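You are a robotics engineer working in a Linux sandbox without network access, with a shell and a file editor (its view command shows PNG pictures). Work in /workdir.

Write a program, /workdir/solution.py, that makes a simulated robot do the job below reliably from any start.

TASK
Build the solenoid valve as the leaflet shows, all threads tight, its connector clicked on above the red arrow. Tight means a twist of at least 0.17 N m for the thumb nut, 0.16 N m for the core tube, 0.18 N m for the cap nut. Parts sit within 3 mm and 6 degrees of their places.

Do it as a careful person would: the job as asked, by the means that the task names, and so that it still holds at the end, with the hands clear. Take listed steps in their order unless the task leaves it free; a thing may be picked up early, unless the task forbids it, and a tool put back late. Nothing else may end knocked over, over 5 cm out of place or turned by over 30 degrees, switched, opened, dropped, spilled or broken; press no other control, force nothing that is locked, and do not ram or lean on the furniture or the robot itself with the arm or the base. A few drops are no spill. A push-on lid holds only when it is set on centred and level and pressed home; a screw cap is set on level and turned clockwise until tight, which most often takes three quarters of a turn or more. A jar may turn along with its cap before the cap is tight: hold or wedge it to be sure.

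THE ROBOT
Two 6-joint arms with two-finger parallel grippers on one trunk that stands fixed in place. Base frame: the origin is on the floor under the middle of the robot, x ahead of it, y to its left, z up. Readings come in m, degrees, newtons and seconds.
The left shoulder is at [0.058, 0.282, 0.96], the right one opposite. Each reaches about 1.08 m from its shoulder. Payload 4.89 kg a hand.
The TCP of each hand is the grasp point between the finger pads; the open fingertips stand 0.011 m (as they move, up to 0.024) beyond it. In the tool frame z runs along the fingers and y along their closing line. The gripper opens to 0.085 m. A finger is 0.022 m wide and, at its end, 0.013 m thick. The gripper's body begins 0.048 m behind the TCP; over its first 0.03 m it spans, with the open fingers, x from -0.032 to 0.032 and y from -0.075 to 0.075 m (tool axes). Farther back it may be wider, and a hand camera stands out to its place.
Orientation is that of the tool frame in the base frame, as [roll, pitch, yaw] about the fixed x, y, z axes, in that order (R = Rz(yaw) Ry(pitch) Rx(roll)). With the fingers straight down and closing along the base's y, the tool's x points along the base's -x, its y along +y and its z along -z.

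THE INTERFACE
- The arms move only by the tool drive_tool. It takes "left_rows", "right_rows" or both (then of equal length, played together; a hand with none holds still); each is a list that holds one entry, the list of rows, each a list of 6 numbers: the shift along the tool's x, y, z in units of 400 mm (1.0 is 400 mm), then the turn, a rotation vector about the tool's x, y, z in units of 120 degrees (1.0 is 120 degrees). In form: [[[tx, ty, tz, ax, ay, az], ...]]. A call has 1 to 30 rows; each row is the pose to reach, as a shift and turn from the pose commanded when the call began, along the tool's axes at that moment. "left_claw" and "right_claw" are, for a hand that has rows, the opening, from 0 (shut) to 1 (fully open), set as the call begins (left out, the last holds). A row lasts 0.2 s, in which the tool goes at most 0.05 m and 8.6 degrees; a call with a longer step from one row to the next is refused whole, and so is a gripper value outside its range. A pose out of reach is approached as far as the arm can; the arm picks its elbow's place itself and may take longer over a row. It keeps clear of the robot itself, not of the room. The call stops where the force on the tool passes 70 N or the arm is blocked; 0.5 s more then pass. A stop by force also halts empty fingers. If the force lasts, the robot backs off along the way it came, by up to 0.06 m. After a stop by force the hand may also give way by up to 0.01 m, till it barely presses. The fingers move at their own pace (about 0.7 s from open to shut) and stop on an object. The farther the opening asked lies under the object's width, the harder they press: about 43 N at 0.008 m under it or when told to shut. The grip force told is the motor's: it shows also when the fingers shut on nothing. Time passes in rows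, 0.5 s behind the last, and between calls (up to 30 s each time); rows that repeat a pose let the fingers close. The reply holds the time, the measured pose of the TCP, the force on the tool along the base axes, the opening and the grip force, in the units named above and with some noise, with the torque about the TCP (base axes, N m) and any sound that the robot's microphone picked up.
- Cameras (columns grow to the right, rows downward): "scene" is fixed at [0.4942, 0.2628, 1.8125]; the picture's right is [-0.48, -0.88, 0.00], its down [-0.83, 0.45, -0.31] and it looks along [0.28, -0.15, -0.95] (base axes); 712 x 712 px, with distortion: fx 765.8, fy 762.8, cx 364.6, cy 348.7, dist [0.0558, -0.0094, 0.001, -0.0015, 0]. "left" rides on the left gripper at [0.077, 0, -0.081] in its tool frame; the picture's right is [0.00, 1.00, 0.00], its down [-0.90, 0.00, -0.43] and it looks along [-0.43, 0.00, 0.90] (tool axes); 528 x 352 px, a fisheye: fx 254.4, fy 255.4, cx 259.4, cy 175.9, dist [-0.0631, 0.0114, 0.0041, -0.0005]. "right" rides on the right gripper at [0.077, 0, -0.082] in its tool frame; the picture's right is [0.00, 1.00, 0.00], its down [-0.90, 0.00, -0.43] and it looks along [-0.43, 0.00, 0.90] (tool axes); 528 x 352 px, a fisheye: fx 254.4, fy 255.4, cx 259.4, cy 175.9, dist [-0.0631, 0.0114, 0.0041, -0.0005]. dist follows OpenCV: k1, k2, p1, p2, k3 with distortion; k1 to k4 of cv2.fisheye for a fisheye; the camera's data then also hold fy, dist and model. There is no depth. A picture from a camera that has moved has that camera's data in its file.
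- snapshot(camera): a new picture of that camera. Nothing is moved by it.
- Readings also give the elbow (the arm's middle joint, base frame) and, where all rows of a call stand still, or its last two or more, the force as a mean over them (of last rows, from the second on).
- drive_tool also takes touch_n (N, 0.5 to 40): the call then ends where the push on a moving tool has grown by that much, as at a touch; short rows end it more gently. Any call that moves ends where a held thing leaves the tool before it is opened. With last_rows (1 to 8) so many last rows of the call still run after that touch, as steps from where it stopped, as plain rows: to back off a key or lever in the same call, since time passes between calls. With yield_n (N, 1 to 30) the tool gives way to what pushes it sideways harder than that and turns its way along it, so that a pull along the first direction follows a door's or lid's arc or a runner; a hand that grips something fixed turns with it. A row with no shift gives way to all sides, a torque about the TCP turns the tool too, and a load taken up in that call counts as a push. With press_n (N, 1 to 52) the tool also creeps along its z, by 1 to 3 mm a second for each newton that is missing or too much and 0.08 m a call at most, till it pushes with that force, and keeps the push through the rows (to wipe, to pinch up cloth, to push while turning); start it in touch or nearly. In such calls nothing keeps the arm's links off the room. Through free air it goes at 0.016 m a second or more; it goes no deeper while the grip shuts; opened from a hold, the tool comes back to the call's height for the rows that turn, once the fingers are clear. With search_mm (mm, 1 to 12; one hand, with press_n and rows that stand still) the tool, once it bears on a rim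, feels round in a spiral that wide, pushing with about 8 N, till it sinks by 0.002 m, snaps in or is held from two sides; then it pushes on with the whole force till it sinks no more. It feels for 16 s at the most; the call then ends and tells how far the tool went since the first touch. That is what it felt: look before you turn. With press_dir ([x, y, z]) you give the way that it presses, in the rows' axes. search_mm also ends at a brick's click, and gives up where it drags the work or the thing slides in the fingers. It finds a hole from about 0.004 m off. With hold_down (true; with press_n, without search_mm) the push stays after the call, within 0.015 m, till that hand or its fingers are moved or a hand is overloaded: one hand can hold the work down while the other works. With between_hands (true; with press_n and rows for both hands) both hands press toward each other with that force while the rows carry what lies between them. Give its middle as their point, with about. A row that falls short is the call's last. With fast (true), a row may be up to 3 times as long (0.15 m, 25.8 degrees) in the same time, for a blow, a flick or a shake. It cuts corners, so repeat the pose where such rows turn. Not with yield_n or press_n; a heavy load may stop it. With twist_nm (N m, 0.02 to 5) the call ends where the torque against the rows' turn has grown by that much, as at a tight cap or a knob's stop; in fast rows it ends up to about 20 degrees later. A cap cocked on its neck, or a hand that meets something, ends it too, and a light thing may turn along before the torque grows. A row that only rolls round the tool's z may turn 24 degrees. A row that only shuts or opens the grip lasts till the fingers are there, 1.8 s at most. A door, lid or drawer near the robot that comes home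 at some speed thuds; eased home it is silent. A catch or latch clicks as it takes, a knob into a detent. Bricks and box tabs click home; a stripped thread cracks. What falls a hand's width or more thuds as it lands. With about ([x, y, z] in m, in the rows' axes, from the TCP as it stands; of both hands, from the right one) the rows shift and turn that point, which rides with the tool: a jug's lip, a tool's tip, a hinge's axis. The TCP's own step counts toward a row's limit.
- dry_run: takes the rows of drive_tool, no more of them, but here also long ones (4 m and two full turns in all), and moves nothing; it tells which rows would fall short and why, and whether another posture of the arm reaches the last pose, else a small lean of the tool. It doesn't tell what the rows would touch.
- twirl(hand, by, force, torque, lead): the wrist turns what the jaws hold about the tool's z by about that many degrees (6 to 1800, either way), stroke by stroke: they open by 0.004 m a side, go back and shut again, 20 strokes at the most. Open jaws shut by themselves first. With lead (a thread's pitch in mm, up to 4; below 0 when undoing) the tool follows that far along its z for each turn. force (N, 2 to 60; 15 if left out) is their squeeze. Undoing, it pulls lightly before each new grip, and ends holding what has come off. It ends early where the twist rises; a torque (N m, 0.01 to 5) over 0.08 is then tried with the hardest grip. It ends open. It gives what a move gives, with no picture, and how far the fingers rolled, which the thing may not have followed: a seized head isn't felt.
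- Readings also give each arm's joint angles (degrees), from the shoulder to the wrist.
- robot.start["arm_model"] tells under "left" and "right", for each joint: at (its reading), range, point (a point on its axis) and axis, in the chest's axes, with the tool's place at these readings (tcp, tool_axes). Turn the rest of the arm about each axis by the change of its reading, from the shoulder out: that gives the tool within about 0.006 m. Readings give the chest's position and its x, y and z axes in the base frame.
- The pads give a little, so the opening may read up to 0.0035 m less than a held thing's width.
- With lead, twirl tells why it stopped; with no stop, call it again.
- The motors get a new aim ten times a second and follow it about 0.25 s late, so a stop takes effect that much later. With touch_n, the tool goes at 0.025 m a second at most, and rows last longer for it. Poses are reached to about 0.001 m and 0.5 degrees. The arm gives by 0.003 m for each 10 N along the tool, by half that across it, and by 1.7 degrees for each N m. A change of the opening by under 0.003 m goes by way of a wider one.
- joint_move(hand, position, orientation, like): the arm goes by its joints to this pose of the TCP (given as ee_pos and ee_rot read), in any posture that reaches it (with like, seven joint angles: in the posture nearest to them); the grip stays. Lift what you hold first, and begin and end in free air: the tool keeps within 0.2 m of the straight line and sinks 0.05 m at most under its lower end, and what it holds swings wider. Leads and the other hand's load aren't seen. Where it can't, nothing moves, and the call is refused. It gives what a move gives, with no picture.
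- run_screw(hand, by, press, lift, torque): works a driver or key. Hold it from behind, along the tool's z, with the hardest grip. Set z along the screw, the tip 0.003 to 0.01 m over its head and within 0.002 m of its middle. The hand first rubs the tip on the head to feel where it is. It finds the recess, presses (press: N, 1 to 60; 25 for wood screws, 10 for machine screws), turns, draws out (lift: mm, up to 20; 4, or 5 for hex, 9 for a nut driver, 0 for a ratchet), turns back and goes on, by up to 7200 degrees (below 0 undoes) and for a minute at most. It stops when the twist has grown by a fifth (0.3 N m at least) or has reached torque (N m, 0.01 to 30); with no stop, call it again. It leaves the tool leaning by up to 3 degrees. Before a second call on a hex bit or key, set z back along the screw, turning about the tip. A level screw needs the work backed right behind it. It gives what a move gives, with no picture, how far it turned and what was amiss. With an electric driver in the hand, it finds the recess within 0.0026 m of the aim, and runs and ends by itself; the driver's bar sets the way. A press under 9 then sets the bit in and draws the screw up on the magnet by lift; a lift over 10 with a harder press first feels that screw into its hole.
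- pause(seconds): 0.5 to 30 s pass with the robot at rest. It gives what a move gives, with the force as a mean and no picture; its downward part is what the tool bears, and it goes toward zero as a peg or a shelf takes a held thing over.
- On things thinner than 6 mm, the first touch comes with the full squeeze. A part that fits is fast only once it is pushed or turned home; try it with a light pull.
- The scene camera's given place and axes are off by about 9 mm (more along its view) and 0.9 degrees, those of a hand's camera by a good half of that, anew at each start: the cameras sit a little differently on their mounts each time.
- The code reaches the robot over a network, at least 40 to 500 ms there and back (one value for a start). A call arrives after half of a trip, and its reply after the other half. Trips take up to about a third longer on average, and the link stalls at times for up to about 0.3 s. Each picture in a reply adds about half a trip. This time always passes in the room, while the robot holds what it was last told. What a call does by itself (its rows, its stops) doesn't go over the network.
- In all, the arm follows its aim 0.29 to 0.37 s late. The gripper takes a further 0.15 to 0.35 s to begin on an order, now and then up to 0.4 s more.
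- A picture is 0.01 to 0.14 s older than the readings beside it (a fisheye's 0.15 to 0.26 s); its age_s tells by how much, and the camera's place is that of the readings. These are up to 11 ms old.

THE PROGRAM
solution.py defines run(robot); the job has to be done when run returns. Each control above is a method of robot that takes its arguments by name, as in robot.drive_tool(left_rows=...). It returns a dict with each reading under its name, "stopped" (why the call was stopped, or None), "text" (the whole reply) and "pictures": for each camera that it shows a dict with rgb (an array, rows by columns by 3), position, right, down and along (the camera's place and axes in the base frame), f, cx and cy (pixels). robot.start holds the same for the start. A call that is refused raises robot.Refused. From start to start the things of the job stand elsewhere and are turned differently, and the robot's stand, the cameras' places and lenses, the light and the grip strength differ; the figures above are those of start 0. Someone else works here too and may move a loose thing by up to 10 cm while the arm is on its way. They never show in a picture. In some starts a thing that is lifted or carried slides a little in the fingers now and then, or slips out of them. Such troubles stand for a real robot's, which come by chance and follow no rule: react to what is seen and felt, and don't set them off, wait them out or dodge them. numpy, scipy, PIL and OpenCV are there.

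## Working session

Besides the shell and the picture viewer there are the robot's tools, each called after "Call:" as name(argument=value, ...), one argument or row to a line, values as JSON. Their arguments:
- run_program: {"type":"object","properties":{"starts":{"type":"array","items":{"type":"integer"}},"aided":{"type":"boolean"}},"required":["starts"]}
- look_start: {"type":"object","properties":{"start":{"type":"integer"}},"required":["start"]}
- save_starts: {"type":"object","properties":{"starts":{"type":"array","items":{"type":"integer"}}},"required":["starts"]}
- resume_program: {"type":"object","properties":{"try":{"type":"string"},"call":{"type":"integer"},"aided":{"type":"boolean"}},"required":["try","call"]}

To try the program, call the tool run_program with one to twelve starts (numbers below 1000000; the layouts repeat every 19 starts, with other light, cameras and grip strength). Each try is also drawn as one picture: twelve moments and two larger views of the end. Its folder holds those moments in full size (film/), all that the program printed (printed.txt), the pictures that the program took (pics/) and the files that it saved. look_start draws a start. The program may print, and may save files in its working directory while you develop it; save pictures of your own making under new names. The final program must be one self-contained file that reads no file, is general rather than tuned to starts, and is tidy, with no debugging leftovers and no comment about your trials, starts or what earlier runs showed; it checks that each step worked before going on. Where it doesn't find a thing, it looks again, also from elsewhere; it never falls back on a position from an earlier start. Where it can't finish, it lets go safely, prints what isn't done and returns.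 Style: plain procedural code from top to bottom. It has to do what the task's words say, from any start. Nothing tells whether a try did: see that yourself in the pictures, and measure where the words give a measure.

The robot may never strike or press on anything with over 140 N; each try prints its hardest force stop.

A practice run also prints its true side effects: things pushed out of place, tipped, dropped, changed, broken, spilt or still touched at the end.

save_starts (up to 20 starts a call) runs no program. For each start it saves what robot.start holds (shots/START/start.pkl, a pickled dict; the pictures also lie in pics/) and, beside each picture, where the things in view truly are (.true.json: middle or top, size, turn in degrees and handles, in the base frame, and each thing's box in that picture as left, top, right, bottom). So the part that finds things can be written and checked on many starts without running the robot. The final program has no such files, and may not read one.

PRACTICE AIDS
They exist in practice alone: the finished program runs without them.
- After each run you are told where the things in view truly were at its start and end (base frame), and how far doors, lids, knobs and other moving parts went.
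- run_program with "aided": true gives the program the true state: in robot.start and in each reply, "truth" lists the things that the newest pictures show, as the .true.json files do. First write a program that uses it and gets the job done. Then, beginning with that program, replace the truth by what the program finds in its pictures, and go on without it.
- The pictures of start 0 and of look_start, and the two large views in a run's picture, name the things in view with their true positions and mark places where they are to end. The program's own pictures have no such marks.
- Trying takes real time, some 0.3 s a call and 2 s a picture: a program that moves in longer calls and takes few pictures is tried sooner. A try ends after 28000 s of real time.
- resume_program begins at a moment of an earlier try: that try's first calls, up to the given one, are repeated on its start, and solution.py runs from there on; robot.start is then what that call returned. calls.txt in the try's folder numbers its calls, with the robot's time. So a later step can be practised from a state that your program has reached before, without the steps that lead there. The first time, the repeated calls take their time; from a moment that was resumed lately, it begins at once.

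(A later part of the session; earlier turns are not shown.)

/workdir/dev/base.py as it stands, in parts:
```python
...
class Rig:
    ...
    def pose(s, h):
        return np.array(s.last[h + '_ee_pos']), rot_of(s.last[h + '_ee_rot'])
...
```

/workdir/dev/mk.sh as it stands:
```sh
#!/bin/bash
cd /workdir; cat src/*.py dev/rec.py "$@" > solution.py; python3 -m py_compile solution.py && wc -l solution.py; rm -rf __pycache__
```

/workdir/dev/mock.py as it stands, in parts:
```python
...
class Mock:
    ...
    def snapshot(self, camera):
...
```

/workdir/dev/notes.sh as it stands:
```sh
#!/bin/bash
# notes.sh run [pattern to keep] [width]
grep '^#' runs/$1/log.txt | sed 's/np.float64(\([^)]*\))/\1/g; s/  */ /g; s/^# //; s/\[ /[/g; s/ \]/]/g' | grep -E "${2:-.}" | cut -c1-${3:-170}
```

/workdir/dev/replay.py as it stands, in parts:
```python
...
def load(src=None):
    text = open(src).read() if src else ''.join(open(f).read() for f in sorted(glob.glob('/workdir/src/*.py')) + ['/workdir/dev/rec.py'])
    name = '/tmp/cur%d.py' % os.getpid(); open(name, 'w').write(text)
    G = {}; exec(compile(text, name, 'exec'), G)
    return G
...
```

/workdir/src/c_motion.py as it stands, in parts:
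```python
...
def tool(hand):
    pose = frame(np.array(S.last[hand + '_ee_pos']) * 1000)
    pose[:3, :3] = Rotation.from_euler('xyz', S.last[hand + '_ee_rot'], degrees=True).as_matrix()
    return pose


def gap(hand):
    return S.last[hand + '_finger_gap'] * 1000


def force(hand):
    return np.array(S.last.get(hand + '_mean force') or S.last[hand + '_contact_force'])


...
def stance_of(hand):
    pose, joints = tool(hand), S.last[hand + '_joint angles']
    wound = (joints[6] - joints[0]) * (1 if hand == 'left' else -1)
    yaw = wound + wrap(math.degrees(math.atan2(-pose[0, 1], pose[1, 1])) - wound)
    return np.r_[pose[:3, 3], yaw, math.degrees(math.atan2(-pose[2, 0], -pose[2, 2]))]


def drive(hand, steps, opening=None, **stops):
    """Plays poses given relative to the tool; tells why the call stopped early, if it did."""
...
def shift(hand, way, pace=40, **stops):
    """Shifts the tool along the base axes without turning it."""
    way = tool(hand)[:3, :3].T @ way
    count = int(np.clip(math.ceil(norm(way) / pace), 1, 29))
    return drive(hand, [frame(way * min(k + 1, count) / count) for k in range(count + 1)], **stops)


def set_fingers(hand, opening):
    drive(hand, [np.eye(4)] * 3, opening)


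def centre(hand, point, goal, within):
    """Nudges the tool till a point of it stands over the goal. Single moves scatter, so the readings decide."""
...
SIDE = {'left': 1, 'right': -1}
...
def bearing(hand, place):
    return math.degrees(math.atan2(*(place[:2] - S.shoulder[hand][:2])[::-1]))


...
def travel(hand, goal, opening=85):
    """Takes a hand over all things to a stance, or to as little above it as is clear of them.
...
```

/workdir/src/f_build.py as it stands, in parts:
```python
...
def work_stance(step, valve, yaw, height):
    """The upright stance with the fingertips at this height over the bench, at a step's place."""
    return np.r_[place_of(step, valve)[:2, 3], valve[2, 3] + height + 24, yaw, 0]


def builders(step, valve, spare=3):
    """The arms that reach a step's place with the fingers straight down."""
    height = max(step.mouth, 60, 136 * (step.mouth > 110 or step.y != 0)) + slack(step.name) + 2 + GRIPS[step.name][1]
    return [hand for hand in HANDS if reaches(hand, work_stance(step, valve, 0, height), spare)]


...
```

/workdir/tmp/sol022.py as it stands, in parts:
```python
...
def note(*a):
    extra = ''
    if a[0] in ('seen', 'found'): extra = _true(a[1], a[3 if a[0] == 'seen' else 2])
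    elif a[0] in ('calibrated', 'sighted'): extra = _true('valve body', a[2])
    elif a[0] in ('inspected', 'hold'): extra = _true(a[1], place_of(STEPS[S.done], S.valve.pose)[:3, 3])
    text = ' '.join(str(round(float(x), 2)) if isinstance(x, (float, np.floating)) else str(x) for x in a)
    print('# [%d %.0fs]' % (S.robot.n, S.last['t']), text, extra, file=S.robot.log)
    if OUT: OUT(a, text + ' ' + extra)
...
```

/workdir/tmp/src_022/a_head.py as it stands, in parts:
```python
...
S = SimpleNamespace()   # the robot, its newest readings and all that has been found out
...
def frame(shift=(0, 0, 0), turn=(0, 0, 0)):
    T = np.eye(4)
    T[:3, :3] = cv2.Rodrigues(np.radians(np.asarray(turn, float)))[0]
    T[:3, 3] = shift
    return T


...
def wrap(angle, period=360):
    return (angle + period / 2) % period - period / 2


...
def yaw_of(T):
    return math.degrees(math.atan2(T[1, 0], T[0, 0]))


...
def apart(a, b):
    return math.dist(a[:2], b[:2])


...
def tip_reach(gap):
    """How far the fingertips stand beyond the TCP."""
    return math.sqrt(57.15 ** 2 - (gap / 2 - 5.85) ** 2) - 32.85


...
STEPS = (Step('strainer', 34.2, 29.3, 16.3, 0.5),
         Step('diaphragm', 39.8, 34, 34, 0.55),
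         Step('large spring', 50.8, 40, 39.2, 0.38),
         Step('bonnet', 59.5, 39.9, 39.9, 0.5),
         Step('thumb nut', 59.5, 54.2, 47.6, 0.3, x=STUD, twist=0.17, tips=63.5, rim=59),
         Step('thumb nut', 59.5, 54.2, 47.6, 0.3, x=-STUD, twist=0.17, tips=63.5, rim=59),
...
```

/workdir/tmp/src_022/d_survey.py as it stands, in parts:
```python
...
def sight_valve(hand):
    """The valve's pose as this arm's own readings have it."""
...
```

```bash
cd /workdir; tail -60 runs/022_start107/printed.txt | cut -c1-300; python3 - <<'E'
import pickle,glob
with open('runs/022_start107/calls00.pkl','rb') as h:
    n,kw,r=pickle.load(h)
for t in r['truth'][:40]: print(t)
E
```

```text
The valve is built.
{'name': 'valve body', 'centre': [0.727, 0.005, 0.77], 'size': [0.17, 0.096, 0.06], 'yaw': 95.0, 'tilt': 0, 'foot_top_z': [0.74, 0.8]}
{'name': 'strainer', 'centre': [0.744, 0.364, 0.748], 'size': [0.018, 0.018, 0.017], 'yaw': 155.0, 'tilt': 0, 'foot_top_z': [0.74, 0.757]}
{'name': 'diaphragm', 'centre': [0.811, 0.226, 0.748], 'size': [0.038, 0.038, 0.017], 'yaw': 61.0, 'tilt': 0, 'foot_top_z': [0.74, 0.757]}
{'name': 'large spring', 'centre': [0.678, 0.427, 0.748], 'size': [0.017, 0.017, 0.017], 'yaw': 67.0, 'tilt': 0, 'foot_top_z': [0.74, 0.757]}
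{'name': 'valve bonnet', 'centre': [0.871, 0.061, 0.755], 'size': [0.12, 0.056, 0.03], 'yaw': 64.0, 'tilt': 0, 'foot_top_z': [0.74, 0.77]}
{'name': 'plunger', 'centre': [0.745, -0.375, 0.759], 'size': [0.014, 0.014, 0.039], 'yaw': 153.0, 'tilt': 0, 'foot_top_z': [0.74, 0.779]}
{'name': 'small spring', 'centre': [0.82, -0.275, 0.747], 'size': [0.012, 0.012, 0.015], 'yaw': 141.0, 'tilt': 0, 'foot_top_z': [0.74, 0.755]}
{'name': 'valve coil', 'centre': [0.92, -0.387, 0.761], 'size': [0.044, 0.071, 0.042], 'yaw': -163.0, 'tilt': 0, 'foot_top_z': [0.74, 0.782]}
{'name': 'coil ring', 'centre': [0.783, -0.123, 0.744], 'size': [0.032, 0.032, 0.009], 'yaw': 49.0, 'tilt': 0, 'foot_top_z': [0.74, 0.749]}
{'name': 'thumb nut', 'centre': [0.82, 0.375, 0.751], 'size': [0.025, 0.025, 0.022], 'yaw': -157.0, 'tilt': 0, 'foot_top_z': [0.74, 0.762]}
{'name': 'thumb nut', 'centre': [0.879, 0.195, 0.751], 'size': [0.025, 0.025, 0.022], 'yaw': 154.0, 'tilt': 0, 'foot_top_z': [0.74, 0.762]}
{'name': 'core tube', 'centre': [0.678, -0.292, 0.777], 'size': [0.034, 0.034, 0.074], 'yaw': -1.0, 'tilt': 0, 'foot_top_z': [0.74, 0.814]}
{'name': 'cap nut', 'centre': [1.023, -0.2, 0.747], 'size': [0.028, 0.028, 0.015], 'yaw': 88.0, 'tilt': 0, 'foot_top_z': [0.74, 0.755]}
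{'name': 'connector', 'centre': [1.003, -0.282, 0.755], 'size': [0.026, 0.033, 0.03], 'yaw': -58.0, 'tilt': 0, 'foot_top_z': [0.74, 0.77]}
```

```bash
cd /workdir; cat > dev/tq.py <<'E'

# ---- tightness measurement after a build
def _yaws(hand):
    S.robot.snapshot(camera=hand)
    return ' '.join('%s %.0f' % (t['name'][-4:], t['yaw']) for t in S.robot.truth if t['name'] in ('core tube', 'valve coil', 'cap nut', 'thumb nut', 'valve body') )

def _steps(hand, label, way, count, limit):
    out, a0 = [], stance_of(hand)[3]
    y0 = _yaws(hand)
    for k in range(count):
        drive(hand, [frame(turn=(0, 0, way * s)) for s in (0.5, 1, 1, 1)])
        tz = S.last[hand + '_wrist_torque'][2]
        out.append('%.1f:%.2f' % (a0 - stance_of(hand)[3], tz))
        if abs(tz) > limit: break
    note('TQ', label, y0, '=>', _yaws(hand), '|', ' '.join(out))

def _grip(hand, name, step, tips, width, yaw=None):
    valve = sight_valve(hand)
    facing = bearing(hand, valve[:3, 3]) + 9 * SIDE[hand]
    yaw = facing + wrap(yaw_of(valve) + yaw - facing, 180)
    stance = work_stance(step, valve, yaw, tips + tip_reach(width) - 24)
    travel(hand, stance + (0, 0, 10, 0, 0), width + 10)
    centre(hand, np.zeros(3), stance, 0.6)
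    shift(hand, (0, 0, stance[2] - tool(hand)[2, 3]), 3, touch_n=5)
    centre(hand, np.zeros(3), stance, 0.6)
    set_fingers(hand, 0)
    note('TQ grip', name, gap(hand), force(hand), S.last[hand + '_wrist_torque'])

def _release(hand, width):
    set_fingers(hand, width + 10)
    shift(hand, (0, 0, S.table + 190 - tool(hand)[2, 3]), 10)

_built = _run
def _run(robot):
    _built(robot)
    if S.done < len(STEPS): return
    pick = lambda step: min(builders(step, S.valve.pose), key=lambda h: apart(S.shoulder[h], S.valve.pose[:3, 3]) - 200 * (h in S.sighted))
    hand = pick(STEPS[11])
    _grip(hand, 'coil', STEPS[9], 74.6 + 18, 44, 90 + S.coil_turn)
    _steps(hand, 'tube CCW', -0.4, 16, 0.7)
    _steps(hand, 'tube CW', 0.4, 40, 0.4)
    set_fingers(hand, 54); set_fingers(hand, 0)
    _steps(hand, 'tube CW again', 0.3, 12, 0.4)
    _release(hand, 44)
    _grip(hand, 'cap nut', STEPS[11], 128, 27.2, 15)
    _steps(hand, 'cap CCW', -0.5, 20, 0.7)
    _steps(hand, 'cap CW', 0.5, 40, 0.3)
    _release(hand, 27.2)
    for step in STEPS[4:6]:
        hand = pick(step)
        try:
            _grip(hand, 'thumb nut', step, 60, 24.2, 0)
            _steps(hand, 'thumb CCW', -0.5, 20, 0.7)
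            _steps(hand, 'thumb CW', 0.5, 40, 0.3)
            _release(hand, 24.2)
        except Trouble as e:
            note('TQ trouble', e); _release(hand, 24.2)
E
dev/mk.sh dev/tq.py
```

```text
1799 solution.py
```

Call:
run_program(
  starts=[107,114,99,85],
  aided=true,
)

```text
start 107: the program ran to its end; ended at 2680 s after 963 calls; force stops 0; side effects: none; picture: runs/023_start107/film.png
truly, at the start (base frame, m): valve body middle [0.727, 0.005, 0.77], turned 95.0 degrees; strainer middle [0.744, 0.364, 0.748], turned 155.0 degrees; diaphragm middle [0.811, 0.226, 0.748], turned 61.0 degrees; large spring middle [0.678, 0.427, 0.748], turned 67.0 degrees; valve bonnet middle [0.871, 0.061, 0.755], turned 64.0 degrees; plunger middle [0.745, -0.375, 0.759], turned 153.0 degrees; small spring middle [0.82, -0.275, 0.747], turned 141.0 degrees; valve coil middle [0.92, -0.387, 0.761], turned -163.0 degrees; coil ring middle [0.783, -0.123, 0.744], turned 49.0 degrees; thumb nut middle [0.82, 0.375, 0.751], turned -157.0 degrees; thumb nut middle [0.879, 0.195, 0.751], turned 154.0 degrees; core tube middle [0.678, -0.292, 0.777], turned -1.0 degrees; cap nut middle [1.023, -0.2, 0.747], turned 88.0 degrees; connector middle [1.003, -0.282, 0.755], turned -58.0 degrees
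truly, at the end (base frame, m): valve body middle [0.727, 0.006, 0.77], turned 95.0 degrees; valve bonnet middle [0.728, 0.005, 0.795], turned 95.0 degrees; valve coil middle [0.741, 0.007, 0.836], turned 98.0 degrees; coil ring middle [0.728, 0.005, 0.862], turned 38.0 degrees; thumb nut middle [0.732, -0.042, 0.799], turned -168.0 degrees; thumb nut middle [0.723, 0.053, 0.799], turned 117.0 degrees; core tube middle [0.728, 0.005, 0.839], turned 8.0 degrees; cap nut middle [0.728, 0.005, 0.873], turned 88.0 degrees; connector middle [0.769, 0.011, 0.842], turned 98.0 degrees; leaflet middle [1.106, 0.118, 0.873], turned -102.0 degrees
The valve is built.

start 114: the program ran to its end; ended at 2308 s after 836 calls; force stops 0; side effects: none; picture: runs/023_start114/film.png
truly, at the start (base frame, m): valve body middle [0.775, 0.136, 0.77], turned -17.0 degrees; strainer middle [0.643, 0.008, 0.748], turned -50.0 degrees; diaphragm middle [0.829, 0.361, 0.748], turned -73.0 degrees; large spring middle [0.797, 0.426, 0.748], turned -179.0 degrees; valve bonnet middle [0.671, 0.365, 0.755], turned 61.0 degrees; plunger middle [0.841, -0.124, 0.759], turned -3.0 degrees; small spring middle [0.829, -0.241, 0.747], turned 36.0 degrees; valve coil middle [0.729, -0.04, 0.761], turned 53.0 degrees; coil ring middle [0.755, -0.179, 0.744], turned 22.0 degrees; thumb nut middle [0.761, 0.356, 0.751], turned 53.0 degrees; thumb nut middle [0.647, 0.139, 0.751], turned -143.0 degrees; core tube middle [0.888, -0.299, 0.777], turned 84.0 degrees; cap nut middle [0.828, -0.39, 0.747], turned 43.0 degrees; connector middle [0.673, -0.254, 0.755], turned 178.0 degrees
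truly, at the end (base frame, m): valve body middle [0.775, 0.136, 0.77], turned -17.0 degrees; valve bonnet middle [0.775, 0.135, 0.795], turned 163.0 degrees; valve coil middle [0.772, 0.123, 0.836], turned -14.0 degrees; coil ring middle [0.774, 0.135, 0.862], turned 2.0 degrees; thumb nut middle [0.729, 0.15, 0.799], turned 20.0 degrees; thumb nut middle [0.821, 0.121, 0.799], turned -159.0 degrees; core tube middle [0.775, 0.135, 0.839], turned 73.0 degrees; cap nut middle [0.775, 0.135, 0.874], turned 26.0 degrees; connector middle [0.765, 0.095, 0.842], turned -13.0 degrees; leaflet middle [1.081, -0.032, 0.873], turned -111.0 degrees
The valve is built.

start 99: the program ran to its end; ended at 2536 s after 817 calls; force stops 0; side effects: none; picture: runs/023_start99/film.png
truly, at the start (base frame, m): valve body middle [0.767, 0.079, 0.77], turned 85.0 degrees; strainer middle [0.697, 0.323, 0.748], turned 7.0 degrees; diaphragm middle [0.877, 0.171, 0.748], turned -161.0 degrees; large spring middle [0.754, 0.313, 0.748], turned 173.0 degrees; valve bonnet middle [0.89, 0.284, 0.755], turned 22.0 degrees; plunger middle [0.655, 0.113, 0.759], turned -97.0 degrees; small spring middle [0.732, -0.33, 0.747], turned -15.0 degrees; valve coil middle [0.812, -0.07, 0.761], turned 11.0 degrees; coil ring middle [0.788, -0.224, 0.744], turned -174.0 degrees; thumb nut middle [0.626, 0.041, 0.751], turned 29.0 degrees; thumb nut middle [0.651, 0.166, 0.751], turned 169.0 degrees; core tube middle [0.896, -0.334, 0.777], turned 173.0 degrees; cap nut middle [0.702, -0.086, 0.747], turned -82.0 degrees; connector middle [0.637, -0.32, 0.755], turned -104.0 degrees
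truly, at the end (base frame, m): valve body middle [0.767, 0.079, 0.77], turned 85.0 degrees; valve bonnet middle [0.768, 0.08, 0.795], turned 84.0 degrees; valve coil middle [0.781, 0.08, 0.836], turned 88.0 degrees; coil ring middle [0.767, 0.079, 0.862], turned -165.0 degrees; thumb nut middle [0.763, 0.032, 0.799], turned -22.0 degrees; thumb nut middle [0.772, 0.127, 0.799], turned 154.0 degrees; core tube middle [0.768, 0.08, 0.839], turned 164.0 degrees; cap nut middle [0.768, 0.08, 0.874], turned -104.0 degrees; connector middle [0.809, 0.079, 0.842], turned 88.0 degrees; leaflet middle [1.071, -0.076, 0.873], turned -98.0 degrees
The valve is built.

start 85: the program ran to its end; ended at 2262 s after 822 calls; force stops 0; side effects: none; picture: runs/023_start85/film.png
truly, at the start (base frame, m): valve body middle [0.712, -0.164, 0.77], turned 162.0 degrees; strainer middle [0.721, -0.028, 0.748], turned -118.0 degrees; diaphragm middle [0.835, 0.086, 0.748], turned -27.0 degrees; large spring middle [0.745, 0.225, 0.748], turned 36.0 degrees; valve bonnet middle [0.859, -0.094, 0.755], turned 87.0 degrees; plunger middle [0.724, -0.468, 0.759], turned -146.0 degrees; small spring middle [0.623, -0.274, 0.747], turned 63.0 degrees; valve coil middle [0.84, -0.407, 0.761], turned -164.0 degrees; coil ring middle [0.727, -0.409, 0.744], turned 153.0 degrees; thumb nut middle [0.804, 0.167, 0.751], turned 73.0 degrees; thumb nut middle [0.705, 0.316, 0.751], turned -124.0 degrees; core tube middle [0.661, -0.328, 0.777], turned -148.0 degrees; cap nut middle [0.873, -0.251, 0.747], turned -62.0 degrees; connector middle [0.761, -0.286, 0.755], turned 15.0 degrees
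truly, at the end (base frame, m): valve body middle [0.712, -0.164, 0.77], turned 162.0 degrees; valve bonnet middle [0.713, -0.164, 0.795], turned 162.0 degrees; valve coil middle [0.717, -0.151, 0.836], turned 165.0 degrees; coil ring middle [0.713, -0.164, 0.862], turned 162.0 degrees; thumb nut middle [0.666, -0.149, 0.799], turned 51.0 degrees; thumb nut middle [0.757, -0.179, 0.799], turned -136.0 degrees; cap nut middle [0.713, -0.164, 0.873], turned -83.0 degrees; connector middle [0.725, -0.124, 0.842], turned 163.0 degrees; leaflet middle [1.074, -0.104, 0.873], turned -79.0 degrees
The valve is built.
```

```bash
cd /workdir; for r in 107 114 99 85; do echo == $r; dev/notes.sh 023_start$r 'TQ|coil stands|squared' 520; done
```

```text
== 107
[593 2007s] coil stands 5.35 
[598 2021s] squared stopped in row 8 (left hand): the torque grew by the amount asked; the commanded pose is now the measured one [0.01, 0.02, -0.02] [-0.1 -1.2 0.7] 
[612 2054s] coil stands 3.3 
[619 2069s] squared stopped in row 4 (left hand): the torque grew by the amount asked; the commanded pose is now the measured one [-0.01, -0.02, 0.05] [0.1 0. 0.3] 
[633 2102s] coil stands 3.25 
[700 2274s] TQ grip coil 43.9 [0.15 0.03 0.02] [-0.03, -0.02, -0.01] 
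[718 2299s] TQ tube CCW body 95 coil 98 nut -171 nut 123 tube 8 nut 85 => body 95 coil 105 nut -171 nut 123 tube 14 nut 91 | 0.0:-0.28 -0.5:-0.29 -0.6:-0.29 -1.0:-0.32 -1.5:-0.33 -2.0:-0.27 -2.5:-0.29 -2.6:-0.29 -3.0:-0.29 -3.5:-0.31 -4.0:-0.28 -4.5:-0.32 -5.0:-0.30 -5.0:-0.33 -5.5:-0.32 -6.1:-0.32 
[739 2329s] TQ tube CW body 95 coil 105 nut -171 nut 123 tube 14 nut 91 => body 95 coil 98 nut -171 nut 123 tube 8 nut 85 | 0.0:-0.03 0.1:0.19 0.1:0.22 0.6:0.30 1.1:0.31 1.6:0.29 1.6:0.30 2.1:0.30 2.6:0.27 3.1:0.34 3.6:0.31 3.6:0.31 4.1:0.27 4.6:0.28 5.1:0.32 5.6:0.25 5.6:0.25 6.1:0.30 6.2:0.46 
[746 2337s] TQ tube CW again body 95 coil 98 nut -171 nut 123 tube 8 nut 85 => body 95 coil 98 nut -171 nut 123 tube 8 nut 85 | 0.1:0.26 0.1:0.28 0.1:0.59 
[752 2352s] TQ grip cap nut 28.2 [-1.55 -0.49 0.02] [0.0, 0.05, -0.03] 
[774 2385s] TQ cap CCW body 95 coil 98 nut -171 nut 123 tube 8 nut 85 => body 95 coil 99 nut -171 nut 123 tube 9 nut 95 | -0.1:-0.23 -0.3:-0.20 -1.0:-0.23 -1.6:-0.27 -1.9:-0.22 -2.5:-0.20 -2.8:-0.28 -3.5:-0.21 -3.7:-0.23 -4.5:-0.22 -4.8:-0.24 -5.5:-0.17 -6.0:-0.14 -6.7:-0.16 -7.0:-0.18 -7.2:-0.13 -8.0:-0.18 -8.4:-0.19 -9.3:-0.15 -9.4:-0.09 
[816 2448s] TQ cap CW body 95 coil 99 nut -171 nut 123 tube 9 nut 95 => body 95 coil 98 nut -171 nut 123 tube 8 nut 88 | -0.1:-0.07 0.2:0.12 0.5:0.14 1.0:0.14 1.7:0.17 2.2:0.10 2.6:0.13 3.1:0.18 3.8:0.08 4.2:0.11 4.6:0.08 5.3:0.07 5.8:0.07 6.2:0.03 6.8:0.01 7.3:0.01 7.9:0.02 8.4:0.05 8.8:0.07 9.2:0.05 9.6:0.10 10.1:0.11 10.7:0.13 11.2:0.14 11.4:0.18 12.2:0.19 12.4:0.22 13.3:0.16 13.5:0.22 14.3:0.24 14.6:0.15 15.3:0.20 15.5:0.17 16.2:0.23 16.4:0.19 17.1:0.19 17.8:0.25 18.0:0.18 18.6:0.22 18.8:0.21 
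[825 2467s] TQ grip thumb nut 25.0 [0.58 0.26 0.71] [-0.07, -0.08, 0.0] 
[847 2498s] TQ thumb CCW body 95 coil 98 nut -171 nut 123 tube 8 nut 88 => body 95 coil 98 nut -171 nut 128 tube 8 nut 88 | -0.4:-0.08 -0.9:-0.17 -1.4:-0.16 -1.9:-0.15 -2.4:-0.11 -2.9:-0.17 -3.4:-0.13 -3.9:-0.08 -4.4:-0.11 -4.9:-0.12 -5.3:-0.06 -6.0:-0.08 -6.5:-0.08 -7.0:-0.06 -7.6:-0.08 -8.0:-0.05 -8.4:-0.10 -8.9:-0.08 -9.5:-0.10 -9.9:-0.04 
[889 2561s] TQ thumb CW body 95 coil 98 nut -171 nut 128 tube 8 nut 88 => body 95 coil 98 nut -171 nut 117 tube 8 nut 88 | -0.1:0.03 0.3:0.08 0.7:0.15 1.5:0.13 1.9:0.11 2.3:0.15 2.7:0.19 3.5:0.18 3.8:0.12 4.2:0.18 4.9:0.18 5.3:0.14 5.7:0.20 6.4:0.23 6.8:0.21 7.4:0.14 7.7:0.14 8.4:0.24 8.7:0.16 9.5:0.19 9.8:0.14 10.0:0.15 10.9:0.20 11.2:0.22 11.9:0.24 12.2:0.14 12.9:0.20 13.2:0.12 13.9:0.22 14.1:0.17 14.9:0.18 15.3:0.22 15.6:0.21 16.4:0.16 16.7:0.16 17.5:0.14 17.8:0.19 18.1:0.13 19.0:0.16 19.3:0.15 
[897 2580s] TQ grip thumb nut 25.0 [-2.87 0.27 0.46] [0.02, 0.17, -0.05] 
[919 2611s] TQ thumb CCW body 95 coil 98 nut -171 nut 117 tube 8 nut 88 => body 95 coil 98 nut -162 nut 117 tube 8 nut 88 | -0.3:-0.09 -0.8:-0.12 -1.3:-0.06 -1.8:-0.19 -2.7:-0.14 -3.1:-0.09 -3.5:-0.09 -3.9:-0.09 -4.4:-0.12 -4.9:-0.15 -5.3:-0.05 -5.9:-0.18 -6.4:-0.07 -6.9:-0.11 -7.4:-0.08 -7.9:-0.05 -8.5:-0.08 -8.9:-0.07 -9.5:-0.11 -10.1:-0.05 
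[961 2674s] TQ thumb CW body 95 coil 98 nut -162 nut 117 tube 8 nut 88 => body 95 coil 98 nut -168 nut 117 tube 8 nut 88 | 0.2:0.09 0.6:0.14 0.9:0.07 1.5:0.11 2.0:0.15 2.5:0.10 3.1:0.10 3.4:0.10 4.0:0.13 4.6:0.11 5.0:0.07 5.5:0.08 6.0:0.10 6.6:0.08 7.0:0.04 7.5:0.08 8.2:0.09 8.6:0.07 9.2:0.07 9.5:0.06 10.0:0.00 10.5:0.02 11.2:0.06 11.6:0.06 12.0:0.04 12.7:0.08 13.0:0.06 13.5:0.12 13.9:0.07 14.4:0.09 15.2:0.12 15.6:0.13 15.9:0.08 16.7:0.15 16.9:0.09 17.6:0.17 18.0:0.10 18.2:0.19 19.0:0.13 19.4:0.11 
== 114
[520 1754s] coil stands 5.58 
[525 1766s] squared stopped in row 7 (left hand): the torque grew by the amount asked; the commanded pose is now the measured one [0.0, -0.02, 0.03] [-0.4 0.8 -0.6] 
[539 1797s] coil stands 3.56 
[545 1810s] squared stopped in row 5 (left hand): the torque grew by the amount asked; the commanded pose is now the measured one [0.01, 0.01, 0.02] [0.6 -0.8 0.3] 
[559 1841s] coil stands 3.42 
[606 1952s] TQ grip coil 44.1 [0.16 0.19 0.13] [-0.05, -0.05, -0.02] 
[624 1977s] TQ tube CCW body -17 coil -14 nut 20 nut -161 tube 73 nut 25 => body -17 coil -8 nut 20 nut -161 tube 79 nut 31 | 0.0:-0.19 -0.5:-0.31 -0.6:-0.28 -1.1:-0.31 -1.5:-0.29 -2.0:-0.28 -2.5:-0.34 -2.6:-0.30 -3.1:-0.31 -3.5:-0.29 -4.0:-0.32 -4.6:-0.29 -4.6:-0.25 -5.1:-0.29 -5.6:-0.25 -6.1:-0.30 
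[645 2007s] TQ tube CW body -17 coil -8 nut 20 nut -161 tube 79 nut 31 => body -17 coil -14 nut 20 nut -161 tube 73 nut 25 | 0.0:-0.05 0.1:0.22 0.1:0.19 0.5:0.32 1.0:0.27 1.4:0.31 1.8:0.30 2.2:0.31 2.7:0.30 3.1:0.31 3.1:0.30 3.5:0.31 4.0:0.30 4.4:0.25 4.9:0.30 5.3:0.26 5.7:0.27 6.2:0.28 6.2:0.51 
[652 2016s] TQ tube CW again body -17 coil -14 nut 20 nut -161 tube 73 nut 25 => body -17 coil -14 nut 20 nut -161 tube 73 nut 25 | 0.0:0.00 0.0:0.22 0.1:0.55 
[660 2033s] TQ grip cap nut 27.8 [0.04 -0.41 0.2] [-0.04, 0.0, 0.0] 
[682 2065s] TQ cap CCW body -17 coil -14 nut 20 nut -161 tube 73 nut 25 => body -17 coil -14 nut 20 nut -161 tube 73 nut 28 | -0.2:-0.20 -0.4:-0.20 -1.2:-0.20 -1.4:-0.15 -2.2:-0.19 -2.6:-0.09 -2.8:-0.16 -3.7:-0.18 -4.0:-0.18 -4.9:-0.13 -5.2:-0.08 -5.7:-0.11 -6.1:-0.08 -6.6:-0.12 -7.1:-0.12 -7.6:-0.14 -8.2:-0.09 -8.5:-0.13 -9.1:-0.05 -9.9:-0.07 
[689 2073s] TQ cap CW body -17 coil -14 nut 20 nut -161 tube 73 nut 28 => body -17 coil -14 nut 20 nut -161 tube 73 nut 25 | 0.2:0.22 0.3:0.19 1.0:0.26 1.5:0.27 2.2:0.31 
[698 2093s] TQ grip thumb nut 24.9 [0.03 0.13 0.32] [0.16, -0.04, 0.04] 
[720 2125s] TQ thumb CCW body -17 coil -14 nut 20 nut -161 tube 73 nut 25 => body -17 coil -14 nut 20 nut -154 tube 73 nut 25 | -0.2:-0.09 -0.6:-0.14 -1.0:-0.25 -1.5:-0.25 -1.9:-0.13 -2.7:-0.15 -3.1:-0.07 -3.5:-0.11 -4.0:-0.21 -4.6:-0.12 -5.0:-0.09 -5.5:-0.11 -5.9:-0.25 -6.5:-0.13 -7.0:-0.27 -7.5:-0.05 -8.0:-0.11 -8.5:-0.16 -8.9:-0.08 -9.5:-0.17 
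[762 2189s] TQ thumb CW body -17 coil -14 nut 20 nut -154 tube 73 nut 25 => body -17 coil -14 nut 20 nut -159 tube 73 nut 26 | -0.1:-0.01 0.3:0.19 0.8:0.16 1.3:0.14 1.8:0.16 2.4:0.12 2.8:0.09 3.4:0.17 3.8:0.05 4.4:0.02 4.8:0.11 5.3:0.03 5.9:0.09 6.3:0.07 6.8:0.11 7.3:0.00 8.0:0.09 8.7:0.00 9.1:0.08 9.6:0.09 10.1:0.08 10.6:0.11 11.0:0.08 11.4:0.06 11.8:0.05 12.3:0.12 12.9:0.15 13.3:0.00 13.8:0.04 14.3:0.05 14.7:0.18 15.2:0.23 15.7:0.13 16.2:0.18 16.9:0.12 17.3:0.08 17.7:0.20 18.1:0.09 18.9:0.29 19.2:0.16 
[770 2208s] TQ grip thumb nut 24.7 [0.6 2.73 0.3] [0.19, -0.08, -0.06] 
[792 2239s] TQ thumb CCW body -17 coil -14 nut 20 nut -159 tube 73 nut 26 => body -17 coil -14 nut 29 nut -159 tube 73 nut 26 | -0.3:-0.18 -0.7:-0.12 -1.2:-0.13 -1.6:-0.09 -2.6:-0.13 -3.0:-0.14 -3.4:-0.06 -3.8:-0.23 -4.4:-0.17 -4.9:-0.07 -5.3:-0.04 -5.9:-0.12 -6.4:-0.07 -6.8:-0.12 -7.3:-0.05 -7.8:-0.11 -8.3:-0.04 -8.9:-0.08 -9.4:-0.09 -9.8:-0.06 
[834 2302s] TQ thumb CW body -17 coil -14 nut 29 nut -159 tube 73 nut 26 => body -17 coil -14 nut 20 nut -159 tube 73 nut 26 | -0.1:-0.07 0.2:0.05 1.2:-0.05 1.4:0.11 1.8:0.04 2.3:0.07 2.7:0.10 3.3:0.06 4.1:0.00 4.5:0.06 4.9:0.03 5.3:0.04 5.7:0.07 6.4:0.08 7.0:0.10 7.3:0.08 7.8:0.06 8.3:0.11 8.7:0.09 9.2:0.05 9.7:0.11 10.4:0.07 10.7:0.09 11.1:0.14 12.0:0.16 12.4:0.13 12.7:0.15 13.1:0.16 13.9:0.16 14.2:0.11 14.7:0.12 15.5:0.18 15.7:0.10 16.4:0.22 16.6:0.12 17.3:0.12 17.6:0.15 18.4:0.25 18.7:0.12 19.4:0.22 
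== 99
[461 1793s] coil stands 3.79 
[466 1809s] squared stopped in row 5 (left hand): the torque grew by the amount asked; the commanded pose is now the measured one [-0.02, 0.0, 0.05] [-0.5 0.6 0.3] 
[480 1846s] coil stands 3.86 
[485 1861s] squared stopped in row 4 (left hand): the torque grew by the amount asked; the commanded pose is now the measured one [-0.01, -0.01, 0.04] [0.3 -0.4 -0.2] 
[499 1897s] coil stands 3.85 
[557 2062s] TQ grip coil 43.8 [0. 0.15 1.59] [0.01, -0.01, 0.0] 
[575 2092s] TQ tube CCW body 85 coil 88 nut -16 nut 155 tube 164 nut -106 => body 85 coil 94 nut -16 nut 155 tube 169 nut -101 | 0.0:-0.01 0.0:-0.24 -0.5:-0.28 -0.9:-0.28 -1.3:-0.33 -1.8:-0.33 -1.8:-0.27 -2.3:-0.27 -2.7:-0.27 -3.2:-0.30 -3.7:-0.30 -4.1:-0.28 -4.6:-0.34 -5.0:-0.29 -5.0:-0.29 -5.5:-0.34 
[596 2128s] TQ tube CW body 85 coil 94 nut -16 nut 155 tube 169 nut -101 => body 85 coil 88 nut -16 nut 155 tube 164 nut -106 | -0.1:-0.28 0.0:-0.04 0.1:0.21 0.1:0.21 0.6:0.29 1.1:0.26 1.6:0.30 2.1:0.29 2.1:0.25 2.6:0.29 3.1:0.31 3.6:0.27 3.6:0.28 4.2:0.31 4.7:0.31 5.2:0.31 5.7:0.29 5.7:0.26 5.9:0.43 
[604 2140s] TQ tube CW again body 85 coil 88 nut -16 nut 155 tube 164 nut -106 => body 85 coil 88 nut -16 nut 155 tube 164 nut -106 | 0.0:0.01 0.1:0.27 0.1:0.24 0.1:0.59 
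[610 2157s] TQ grip cap nut 28.1 [0.58 0.26 0.14] [-0.01, -0.02, 0.01] 
[632 2194s] TQ cap CCW body 85 coil 88 nut -16 nut 155 tube 164 nut -106 => body 85 coil 88 nut -16 nut 155 tube 164 nut -99 | -0.2:-0.16 -0.5:-0.26 -1.2:-0.19 -1.5:-0.23 -2.3:-0.22 -2.7:-0.19 -3.1:-0.21 -3.5:-0.17 -4.3:-0.17 -4.5:-0.20 -5.5:-0.18 -5.6:-0.09 -6.4:-0.20 -6.6:-0.10 -7.1:-0.19 -7.5:-0.23 -8.0:-0.19 -8.6:-0.17 -9.6:-0.12 -9.7:-0.07 
[674 2269s] TQ cap CW body 85 coil 88 nut -16 nut 155 tube 164 nut -99 => body 85 coil 88 nut -16 nut 155 tube 164 nut -104 | 0.0:-0.04 0.4:0.17 0.7:0.15 1.6:0.13 2.0:0.09 2.3:0.15 2.9:0.19 3.3:0.16 3.7:0.13 4.4:0.16 4.9:0.14 5.2:0.10 5.8:0.15 6.5:0.09 6.9:0.05 7.5:0.08 7.9:0.11 8.3:0.08 9.0:0.04 9.4:0.06 10.3:0.00 10.7:0.01 11.2:0.00 11.7:0.00 12.3:0.01 12.7:0.03 13.1:0.08 13.5:0.07 13.8:0.11 14.3:0.13 14.7:0.18 15.1:0.16 15.7:0.15 16.5:0.22 16.7:0.18 17.2:0.24 17.5:0.18 18.2:0.18 18.5:0.17 19.2:0.18 
[681 2287s] TQ grip thumb nut 24.4 [-1.8 0.54 0.24] [0.02, 0.12, -0.02] 
[703 2324s] TQ thumb CCW body 85 coil 88 nut -16 nut 155 tube 164 nut -104 => body 85 coil 88 nut -16 nut 165 tube 164 nut -104 | -0.2:-0.13 -0.6:-0.14 -1.0:-0.18 -1.4:-0.09 -2.2:-0.12 -2.7:-0.12 -3.1:-0.13 -3.5:-0.12 -4.0:-0.11 -4.5:-0.13 -5.1:-0.16 -5.6:-0.11 -6.2:-0.08 -6.7:-0.11 -7.1:-0.12 -7.6:-0.07 -8.3:-0.11 -8.7:-0.09 -9.1:-0.05 -9.7:-0.08 
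[745 2399s] TQ thumb CW body 85 coil 88 nut -16 nut 165 tube 164 nut -104 => body 85 coil 88 nut -16 nut 154 tube 164 nut -104 | 0.4:0.00 0.9:0.02 1.0:0.00 1.4:0.03 1.9:0.04 2.5:0.10 3.1:0.04 3.5:0.07 3.8:0.07 4.4:0.07 5.0:0.08 5.5:0.17 6.0:0.07 6.4:0.05 6.9:0.08 7.3:0.09 8.0:0.14 8.4:0.09 8.9:0.14 9.3:0.11 10.2:0.16 10.3:0.07 10.9:0.17 11.3:0.12 11.9:0.13 12.3:0.17 12.7:0.11 13.3:0.15 13.7:0.13 14.4:0.10 14.8:0.20 15.3:0.24 15.7:0.12 16.5:0.20 16.9:0.21 17.3:0.16 18.0:0.20 18.4:0.17 18.7:0.19 19.5:0.20 
[751 2418s] TQ grip thumb nut 24.5 [-1.36 0.24 0.13] [-0.01, -0.01, 0.03] 
[773 2456s] TQ thumb CCW body 85 coil 88 nut -16 nut 154 tube 164 nut -104 => body 85 coil 88 nut -12 nut 154 tube 164 nut -104 | -0.7:0.03 -1.2:-0.03 -1.3:0.04 -1.8:-0.04 -2.3:0.01 -2.8:-0.06 -3.2:-0.07 -3.8:-0.06 -4.3:-0.08 -4.9:-0.10 -5.3:-0.09 -5.6:-0.11 -6.2:-0.11 -6.7:-0.11 -7.3:-0.07 -7.6:-0.12 -8.2:-0.13 -8.7:-0.07 -9.2:-0.15 -9.7:-0.09 
[815 2530s] TQ thumb CW body 85 coil 88 nut -12 nut 154 tube 164 nut -104 => body 85 coil 88 nut -22 nut 154 tube 164 nut -104 | -0.1:-0.01 0.4:0.10 0.8:0.14 1.4:0.16 1.9:0.13 2.4:0.12 2.8:0.13 3.3:0.18 3.7:0.16 4.6:0.16 4.9:0.13 5.3:0.22 5.7:0.20 6.2:0.23 6.6:0.14 7.4:0.15 7.7:0.20 8.5:0.15 8.8:0.15 9.1:0.20 9.9:0.20 10.3:0.16 10.6:0.23 11.4:0.25 11.7:0.20 12.3:0.26 12.6:0.18 13.4:0.24 13.7:0.19 14.0:0.21 14.9:0.20 15.3:0.22 15.6:0.14 16.3:0.18 16.6:0.26 17.4:0.16 17.7:0.12 18.5:0.20 18.8:0.18 19.1:0.26 
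== 85
[485 1668s] coil stands 4.27 
[491 1682s] squared stopped in row 7 (right hand): the torque grew by the amount asked; the commanded pose is now the measured one [-0.01, -0.03, 0.05] [0.3 0.3 -0.5] 
[506 1718s] coil stands 2.8 
[511 1732s] squared stopped in row 5 (right hand): the torque grew by the amount asked; the commanded pose is now the measured one [-0.01, 0.0, 0.02] [0.4 0.5 1.] 
[525 1762s] coil stands 2.66 
[558 1842s] TQ grip coil 44.4 [0.53 -1.69 0.] [0.05, 0.0, 0.05] 
[576 1868s] TQ tube CCW body 162 coil 166 nut 52 nut -136 tube -157 nut -82 => body 162 coil 171 nut 52 nut -136 tube -152 nut -77 | -0.3:-0.03 -0.6:-0.11 -0.8:-0.17 -1.3:-0.29 -1.3:-0.27 -1.7:-0.30 -2.1:-0.29 -2.6:-0.24 -3.1:-0.30 -3.5:-0.27 -4.0:-0.31 -4.4:-0.32 -4.4:-0.31 -4.9:-0.31 -5.4:-0.30 -5.8:-0.33 
[598 1900s] TQ tube CW body 162 coil 171 nut 52 nut -136 tube -152 nut -77 => body 162 coil 165 nut 52 nut -136 tube -158 nut -83 | 0.0:-0.29 0.0:-0.01 0.1:0.27 0.5:0.31 0.5:0.29 1.0:0.29 1.5:0.27 2.0:0.29 2.4:0.29 2.9:0.29 2.9:0.31 3.4:0.30 3.9:0.31 4.4:0.31 4.8:0.31 5.3:0.32 5.3:0.29 5.8:0.30 6.0:0.38 6.1:0.50 
[605 1909s] TQ tube CW again body 162 coil 165 nut 52 nut -136 tube -158 nut -83 => body 162 coil 164 nut 52 nut -136 tube -158 nut -83 | 0.0:0.06 0.0:0.29 0.1:0.53 
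[613 1927s] TQ grip cap nut 27.7 [-0.11 -1.85 0.45] [-0.06, -0.03, -0.04] 
[635 1959s] TQ cap CCW body 162 coil 165 nut 52 nut -136 tube -158 nut -83 => body 162 coil 165 nut 52 nut -136 tube -157 nut -74 | -0.2:-0.15 -0.4:-0.12 -1.0:-0.23 -1.7:-0.21 -1.9:-0.20 -2.6:-0.24 -2.9:-0.20 -3.6:-0.20 -4.3:-0.21 -4.6:-0.23 -5.3:-0.18 -5.5:-0.17 -6.3:-0.18 -6.6:-0.19 -7.0:-0.21 -7.8:-0.17 -8.0:-0.13 -8.9:-0.14 -9.2:-0.13 -9.5:-0.19 
[673 2018s] TQ cap CW body 162 coil 165 nut 52 nut -136 tube -157 nut -74 => body 162 coil 164 nut 52 nut -136 tube -158 nut -83 | -0.1:-0.01 0.4:0.04 0.8:-0.03 1.3:0.01 1.9:0.00 2.3:-0.01 2.7:0.07 3.2:0.07 3.6:0.12 4.2:0.10 4.6:0.15 5.1:0.23 5.6:0.16 5.9:0.21 6.7:0.19 7.2:0.17 7.4:0.17 8.2:0.20 8.5:0.17 9.3:0.19 9.5:0.19 10.2:0.23 10.5:0.19 11.3:0.22 11.5:0.16 12.2:0.25 12.4:0.12 13.1:0.22 13.7:0.25 13.9:0.14 14.6:0.25 15.2:0.28 15.4:0.26 16.0:0.29 16.6:0.26 17.2:0.33 
[684 2040s] TQ grip thumb nut 24.5 [-0.05 -0.18 0.13] [-0.14, 0.02, -0.05] 
[706 2072s] TQ thumb CCW body 162 coil 165 nut 52 nut -136 tube -158 nut -83 => body 162 coil 165 nut 63 nut -136 tube -158 nut -83 | -0.3:-0.19 -0.6:-0.10 -1.5:-0.18 -1.7:-0.19 -2.2:-0.14 -2.7:-0.13 -3.2:-0.15 -3.7:-0.19 -4.3:-0.13 -4.8:-0.15 -5.2:-0.09 -5.8:-0.14 -6.2:-0.06 -6.8:-0.17 -7.3:-0.08 -7.9:-0.10 -8.3:-0.06 -8.8:-0.04 -9.4:-0.02 -9.9:-0.09 
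[748 2139s] TQ thumb CW body 162 coil 165 nut 63 nut -136 tube -158 nut -83 => body 162 coil 165 nut 50 nut -136 tube -158 nut -83 | 0.4:0.08 0.9:0.06 1.3:0.05 1.8:-0.01 2.2:0.05 2.6:0.09 3.1:0.06 3.7:0.07 4.1:0.07 4.5:0.08 5.1:0.13 5.5:0.09 6.1:0.08 6.5:0.05 7.0:0.09 7.5:0.12 7.9:0.09 8.7:0.14 9.0:0.14 9.4:0.07 9.9:0.11 10.6:0.12 10.9:0.11 11.4:0.11 12.3:0.11 12.6:0.14 13.0:0.14 13.4:0.11 13.8:0.16 14.7:0.19 15.1:0.03 15.4:0.16 16.1:0.18 16.5:0.19 16.8:0.23 17.6:0.20 18.0:0.16 18.3:0.18 19.1:0.19 19.4:0.16 
[756 2159s] TQ grip thumb nut 25.1 [-0.36 -0.71 0.32] [-0.21, 0.03, 0.04] 
[778 2191s] TQ thumb CCW body 162 coil 165 nut 50 nut -136 tube -158 nut -83 => body 162 coil 165 nut 50 nut -131 tube -158 nut -83 | -0.4:-0.06 -0.7:-0.08 -1.1:-0.09 -1.6:-0.19 -2.1:-0.10 -2.5:-0.17 -3.2:-0.10 -3.7:-0.16 -4.3:-0.11 -4.6:-0.06 -5.1:-0.16 -5.9:-0.10 -6.3:-0.07 -6.7:-0.07 -7.1:-0.09 -7.8:-0.07 -8.2:-0.07 -8.6:-0.03 -9.3:-0.09 -9.7:-0.01 
[820 2256s] TQ thumb CW body 162 coil 165 nut 50 nut -131 tube -158 nut -83 => body 162 coil 165 nut 51 nut -136 tube -158 nut -83 | -0.0:0.16 0.4:0.19 0.8:0.08 1.4:0.18 1.8:0.12 2.2:0.09 2.7:0.20 3.3:0.16 3.8:0.14 4.3:0.07 4.8:0.17 5.5:0.13 5.8:0.12 6.3:0.17 6.9:0.15 7.4:0.13 7.8:0.14 8.4:0.14 8.8:0.14 9.3:0.09 9.7:0.12 10.3:0.09 11.0:0.12 11.4:0.13 12.0:0.10 12.4:0.13 12.8:0.09 13.6:0.05 14.0:0.12 14.5:0.05 14.8:0.05 15.6:0.01 16.1:0.06 16.5:0.07 17.0:0.06 17.6:-0.04 18.2:-0.01 18.8:-0.08 19.3:0.05 19.8:0.07 
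```

```bash
cd /workdir; cat > tmp/turns.py <<'E'
import pickle,glob,sys,numpy as np
def calls(r):
    for f in sorted(glob.glob(r+'/calls0*.pkl')):
        with open(f,'rb') as h:
            while True:
                try: yield pickle.load(h)
                except EOFError: break
for r in sorted(sum((glob.glob(g) for g in sys.argv[1:]),[])):
    last=None; tw=[]; out=[]; before=None
    for n,(name,kw,rep) in enumerate(calls(r)):
        if name=='twirl':
            if not tw: before=last
            h=kw['hand']; tw.append((rep.get('fingers rolled'),rep.get('strokes'),rep['stopped'],rep[h+'_ee_pos'],rep[h+'_ee_rot'][2]))
        if name=='snapshot' and rep.get('truth'):
            last=rep['truth']
            if tw and tw[-1][2]:
                p=tw[-1][3]; z=p[2]
                part='thumb nut' if z<0.84 else 'core tube' if z<0.87 else 'cap nut'
                pick=lambda T:min([t for t in T if t['name']==part],key=lambda t:np.hypot(t['centre'][0]-p[0],t['centre'][1]-p[1]),default=None)
                a,b=pick(before),pick(last)
                if b is None or np.hypot(b['centre'][0]-p[0],b['centre'][1]-p[1])>0.01: continue
                body=[t for t in last if t['name']=='valve body']
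                if a: out.append('%s %3d(%d+%d)'%(part[:3],(a['yaw']-b['yaw'])%360,len(tw)-1,tw[-1][0]))
                tw=[]
    print(r[5:],' '.join(out))
E
python3 tmp/turns.py 'runs/021_*' 'runs/022_*' 'runs/023_*'
```

```text
021_start100 thu  88(6+78) thu  24(6+8) cor 351(3+324) cap   9(6+16)
021_start101 thu  23(6+19) thu  23(6+19) cor 357(4+1) cap  17(6+0)
021_start102 thu  17(6+232) cap  23(18+0)
021_start106 thu  28(6+8) thu  21(6+18) cor 357(3+316) cap  10(6+7)
021_start110 thu  23(6+8) thu  24(6+36) cor 356(3+317) cap  10(6+0)
021_start95 thu  28(6+9) thu  23(6+9) cor 359(3+331) cap  10(6+1)
021_start96 thu  22(6+19) thu  22(6+19) cor 354(4+1) cap  11(6+9)
021_start97 thu  22(6+9) thu  23(6+9) cor 355(3+312) cap  13(6+1)
021_start98 thu  23(6+324) thu  19(6+50) cap  28(11+0)
021_start99 thu  24(6+9) thu  25(6+38) cor   9(4+1) cap  12(6+9)
022_start103 thu  24(6+9) thu  22(6+9) cor 356(4+0) cap   7(6+19)
022_start104 thu  21(6+9) thu  25(6+9) cor 357(3+307) cap  20(6+19)
022_start105 thu  24(6+8) thu  23(6+9) cor 355(3+317) cap  10(6+1)
022_start107 thu  22(6+9) thu  24(6+9) cor   0(3+317) cap  10(6+0)
022_start108 thu  23(6+27) thu  24(6+10) cor 357(4+1) cap  10(6+1)
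022_start109 thu  20(6+19) thu  27(6+9) cor 354(4+1) cap   9(6+9)
022_start111 thu  23(6+8) thu  25(6+17) cor 357(4+0) cap  14(6+8)
022_start112 thu  25(6+8) thu  23(6+29) cor 357(3+331) cap  15(6+0)
022_start113 thu  21(6+19) thu  20(6+26) cap   5(11+1)
022_start114 thu  27(6+9) thu  26(6+9) cor   0(3+331) cap   9(6+1)
022_start117 cap  28(25+0)
022_start118 thu  21(6+8) cor   3(10+320) cap  13(6+7)
023_start107 thu  23(6+9) thu  24(6+8) cor   0(3+317) cap  11(6+0)
023_start114 thu  27(6+9) thu  24(6+9) cor   0(3+331) cap   7(6+0)
023_start85 thu  23(6+9) thu  24(6+29) cor 359(3+305) cap  10(6+9)
023_start99 thu  25(6+9) thu  25(6+38) cor   0(3+305) cap  10(6+1)
```

```bash
cd /workdir; python3 - <<'E'
import pickle,glob,re
seen={}
for r in sorted(glob.glob('runs/02[123]_*')):
    s=int(r.split('start')[1])
    with open(r+'/calls00.pkl','rb') as h: n,kw,rep=pickle.load(h)
    b=[t for t in rep['truth'] if t['name']=='valve body'][0]
    log=open(r+'/log.txt').read()
    tt=[re.findall(r'\[\d+ (\d+)s\] screwed '+p,log)[:1] for p in ('thumb','core','cap')]
    print(s%19,s,b['centre'],b['yaw'],'drags',log.count('] drag'),'troubles',log.count('TROUBLE'),tt)
E
```

```text
5 100 [0.716, -0.13, 0.77] -72.0 drags 0 troubles 1 [['728'], ['1343'], ['2005']]
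6 101 [0.817, -0.11, 0.77] 52.0 drags 0 troubles 2 [['870'], ['1823'], ['2229']]
7 102 [0.761, -0.136, 0.77] -59.0 drags 0 troubles 0 [['640'], ['1275'], ['1623']]
11 106 [0.78, -0.051, 0.77] -97.0 drags 0 troubles 5 [['880'], ['2355'], ['2895']]
15 110 [0.87, -0.094, 0.77] -176.0 drags 1 troubles 3 [['1216'], ['2138'], ['2519']]
0 95 [0.775, 0.136, 0.77] -17.0 drags 0 troubles 5 [['754'], ['1657'], ['2416']]
1 96 [0.825, 0.127, 0.77] -159.0 drags 0 troubles 0 [['611'], ['1201'], ['1638']]
2 97 [0.766, -0.104, 0.77] -94.0 drags 0 troubles 0 [['608'], ['1176'], ['1536']]
3 98 [0.8, 0.173, 0.77] 91.0 drags 0 troubles 1 [['907'], ['1628'], ['2254']]
4 99 [0.767, 0.079, 0.77] 85.0 drags 0 troubles 2 [['1007'], ['1619'], ['2078']]
8 103 [0.766, -0.006, 0.77] 100.0 drags 0 troubles 0 [['759'], ['1338'], ['1730']]
9 104 [0.712, -0.164, 0.77] 162.0 drags 0 troubles 0 [['652'], ['1220'], ['1570']]
10 105 [0.847, -0.052, 0.77] 101.0 drags 1 troubles 2 [['724'], ['1655'], ['2105']]
12 107 [0.727, 0.005, 0.77] 95.0 drags 0 troubles 1 [['636'], ['1370'], ['1897']]
13 108 [0.883, -0.017, 0.77] 179.0 drags 2 troubles 1 [['716'], ['1262'], ['1852']]
14 109 [0.7, -0.13, 0.77] 114.0 drags 0 troubles 1 [['637'], ['1183'], ['1682']]
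16 111 [0.716, -0.051, 0.77] 38.0 drags 0 troubles 1 [['748'], ['1604'], ['2048']]
17 112 [0.863, 0.025, 0.77] 159.0 drags 2 troubles 0 [['750'], ['1351'], ['1946']]
18 113 [0.811, 0.001, 0.77] -156.0 drags 0 troubles 1 [['864'], ['1634'], ['2082']]
0 114 [0.775, 0.136, 0.77] -17.0 drags 0 troubles 1 [['632'], ['1306'], ['1972']]
3 117 [0.8, 0.173, 0.77] 91.0 drags 0 troubles 2 [['969'], ['1750'], ['2393']]
4 118 [0.767, 0.079, 0.77] 85.0 drags 0 troubles 1 [['677'], ['1266'], ['1818']]
12 107 [0.727, 0.005, 0.77] 95.0 drags 0 troubles 1 [['821'], ['1472'], ['1984']]
0 114 [0.775, 0.136, 0.77] -17.0 drags 0 troubles 0 [['638'], ['1272'], ['1737']]
9 85 [0.712, -0.164, 0.77] 162.0 drags 0 troubles 0 [['665'], ['1294'], ['1651']]
4 99 [0.767, 0.079, 0.77] 85.0 drags 0 troubles 1 [['685'], ['1229'], ['1774']]
```

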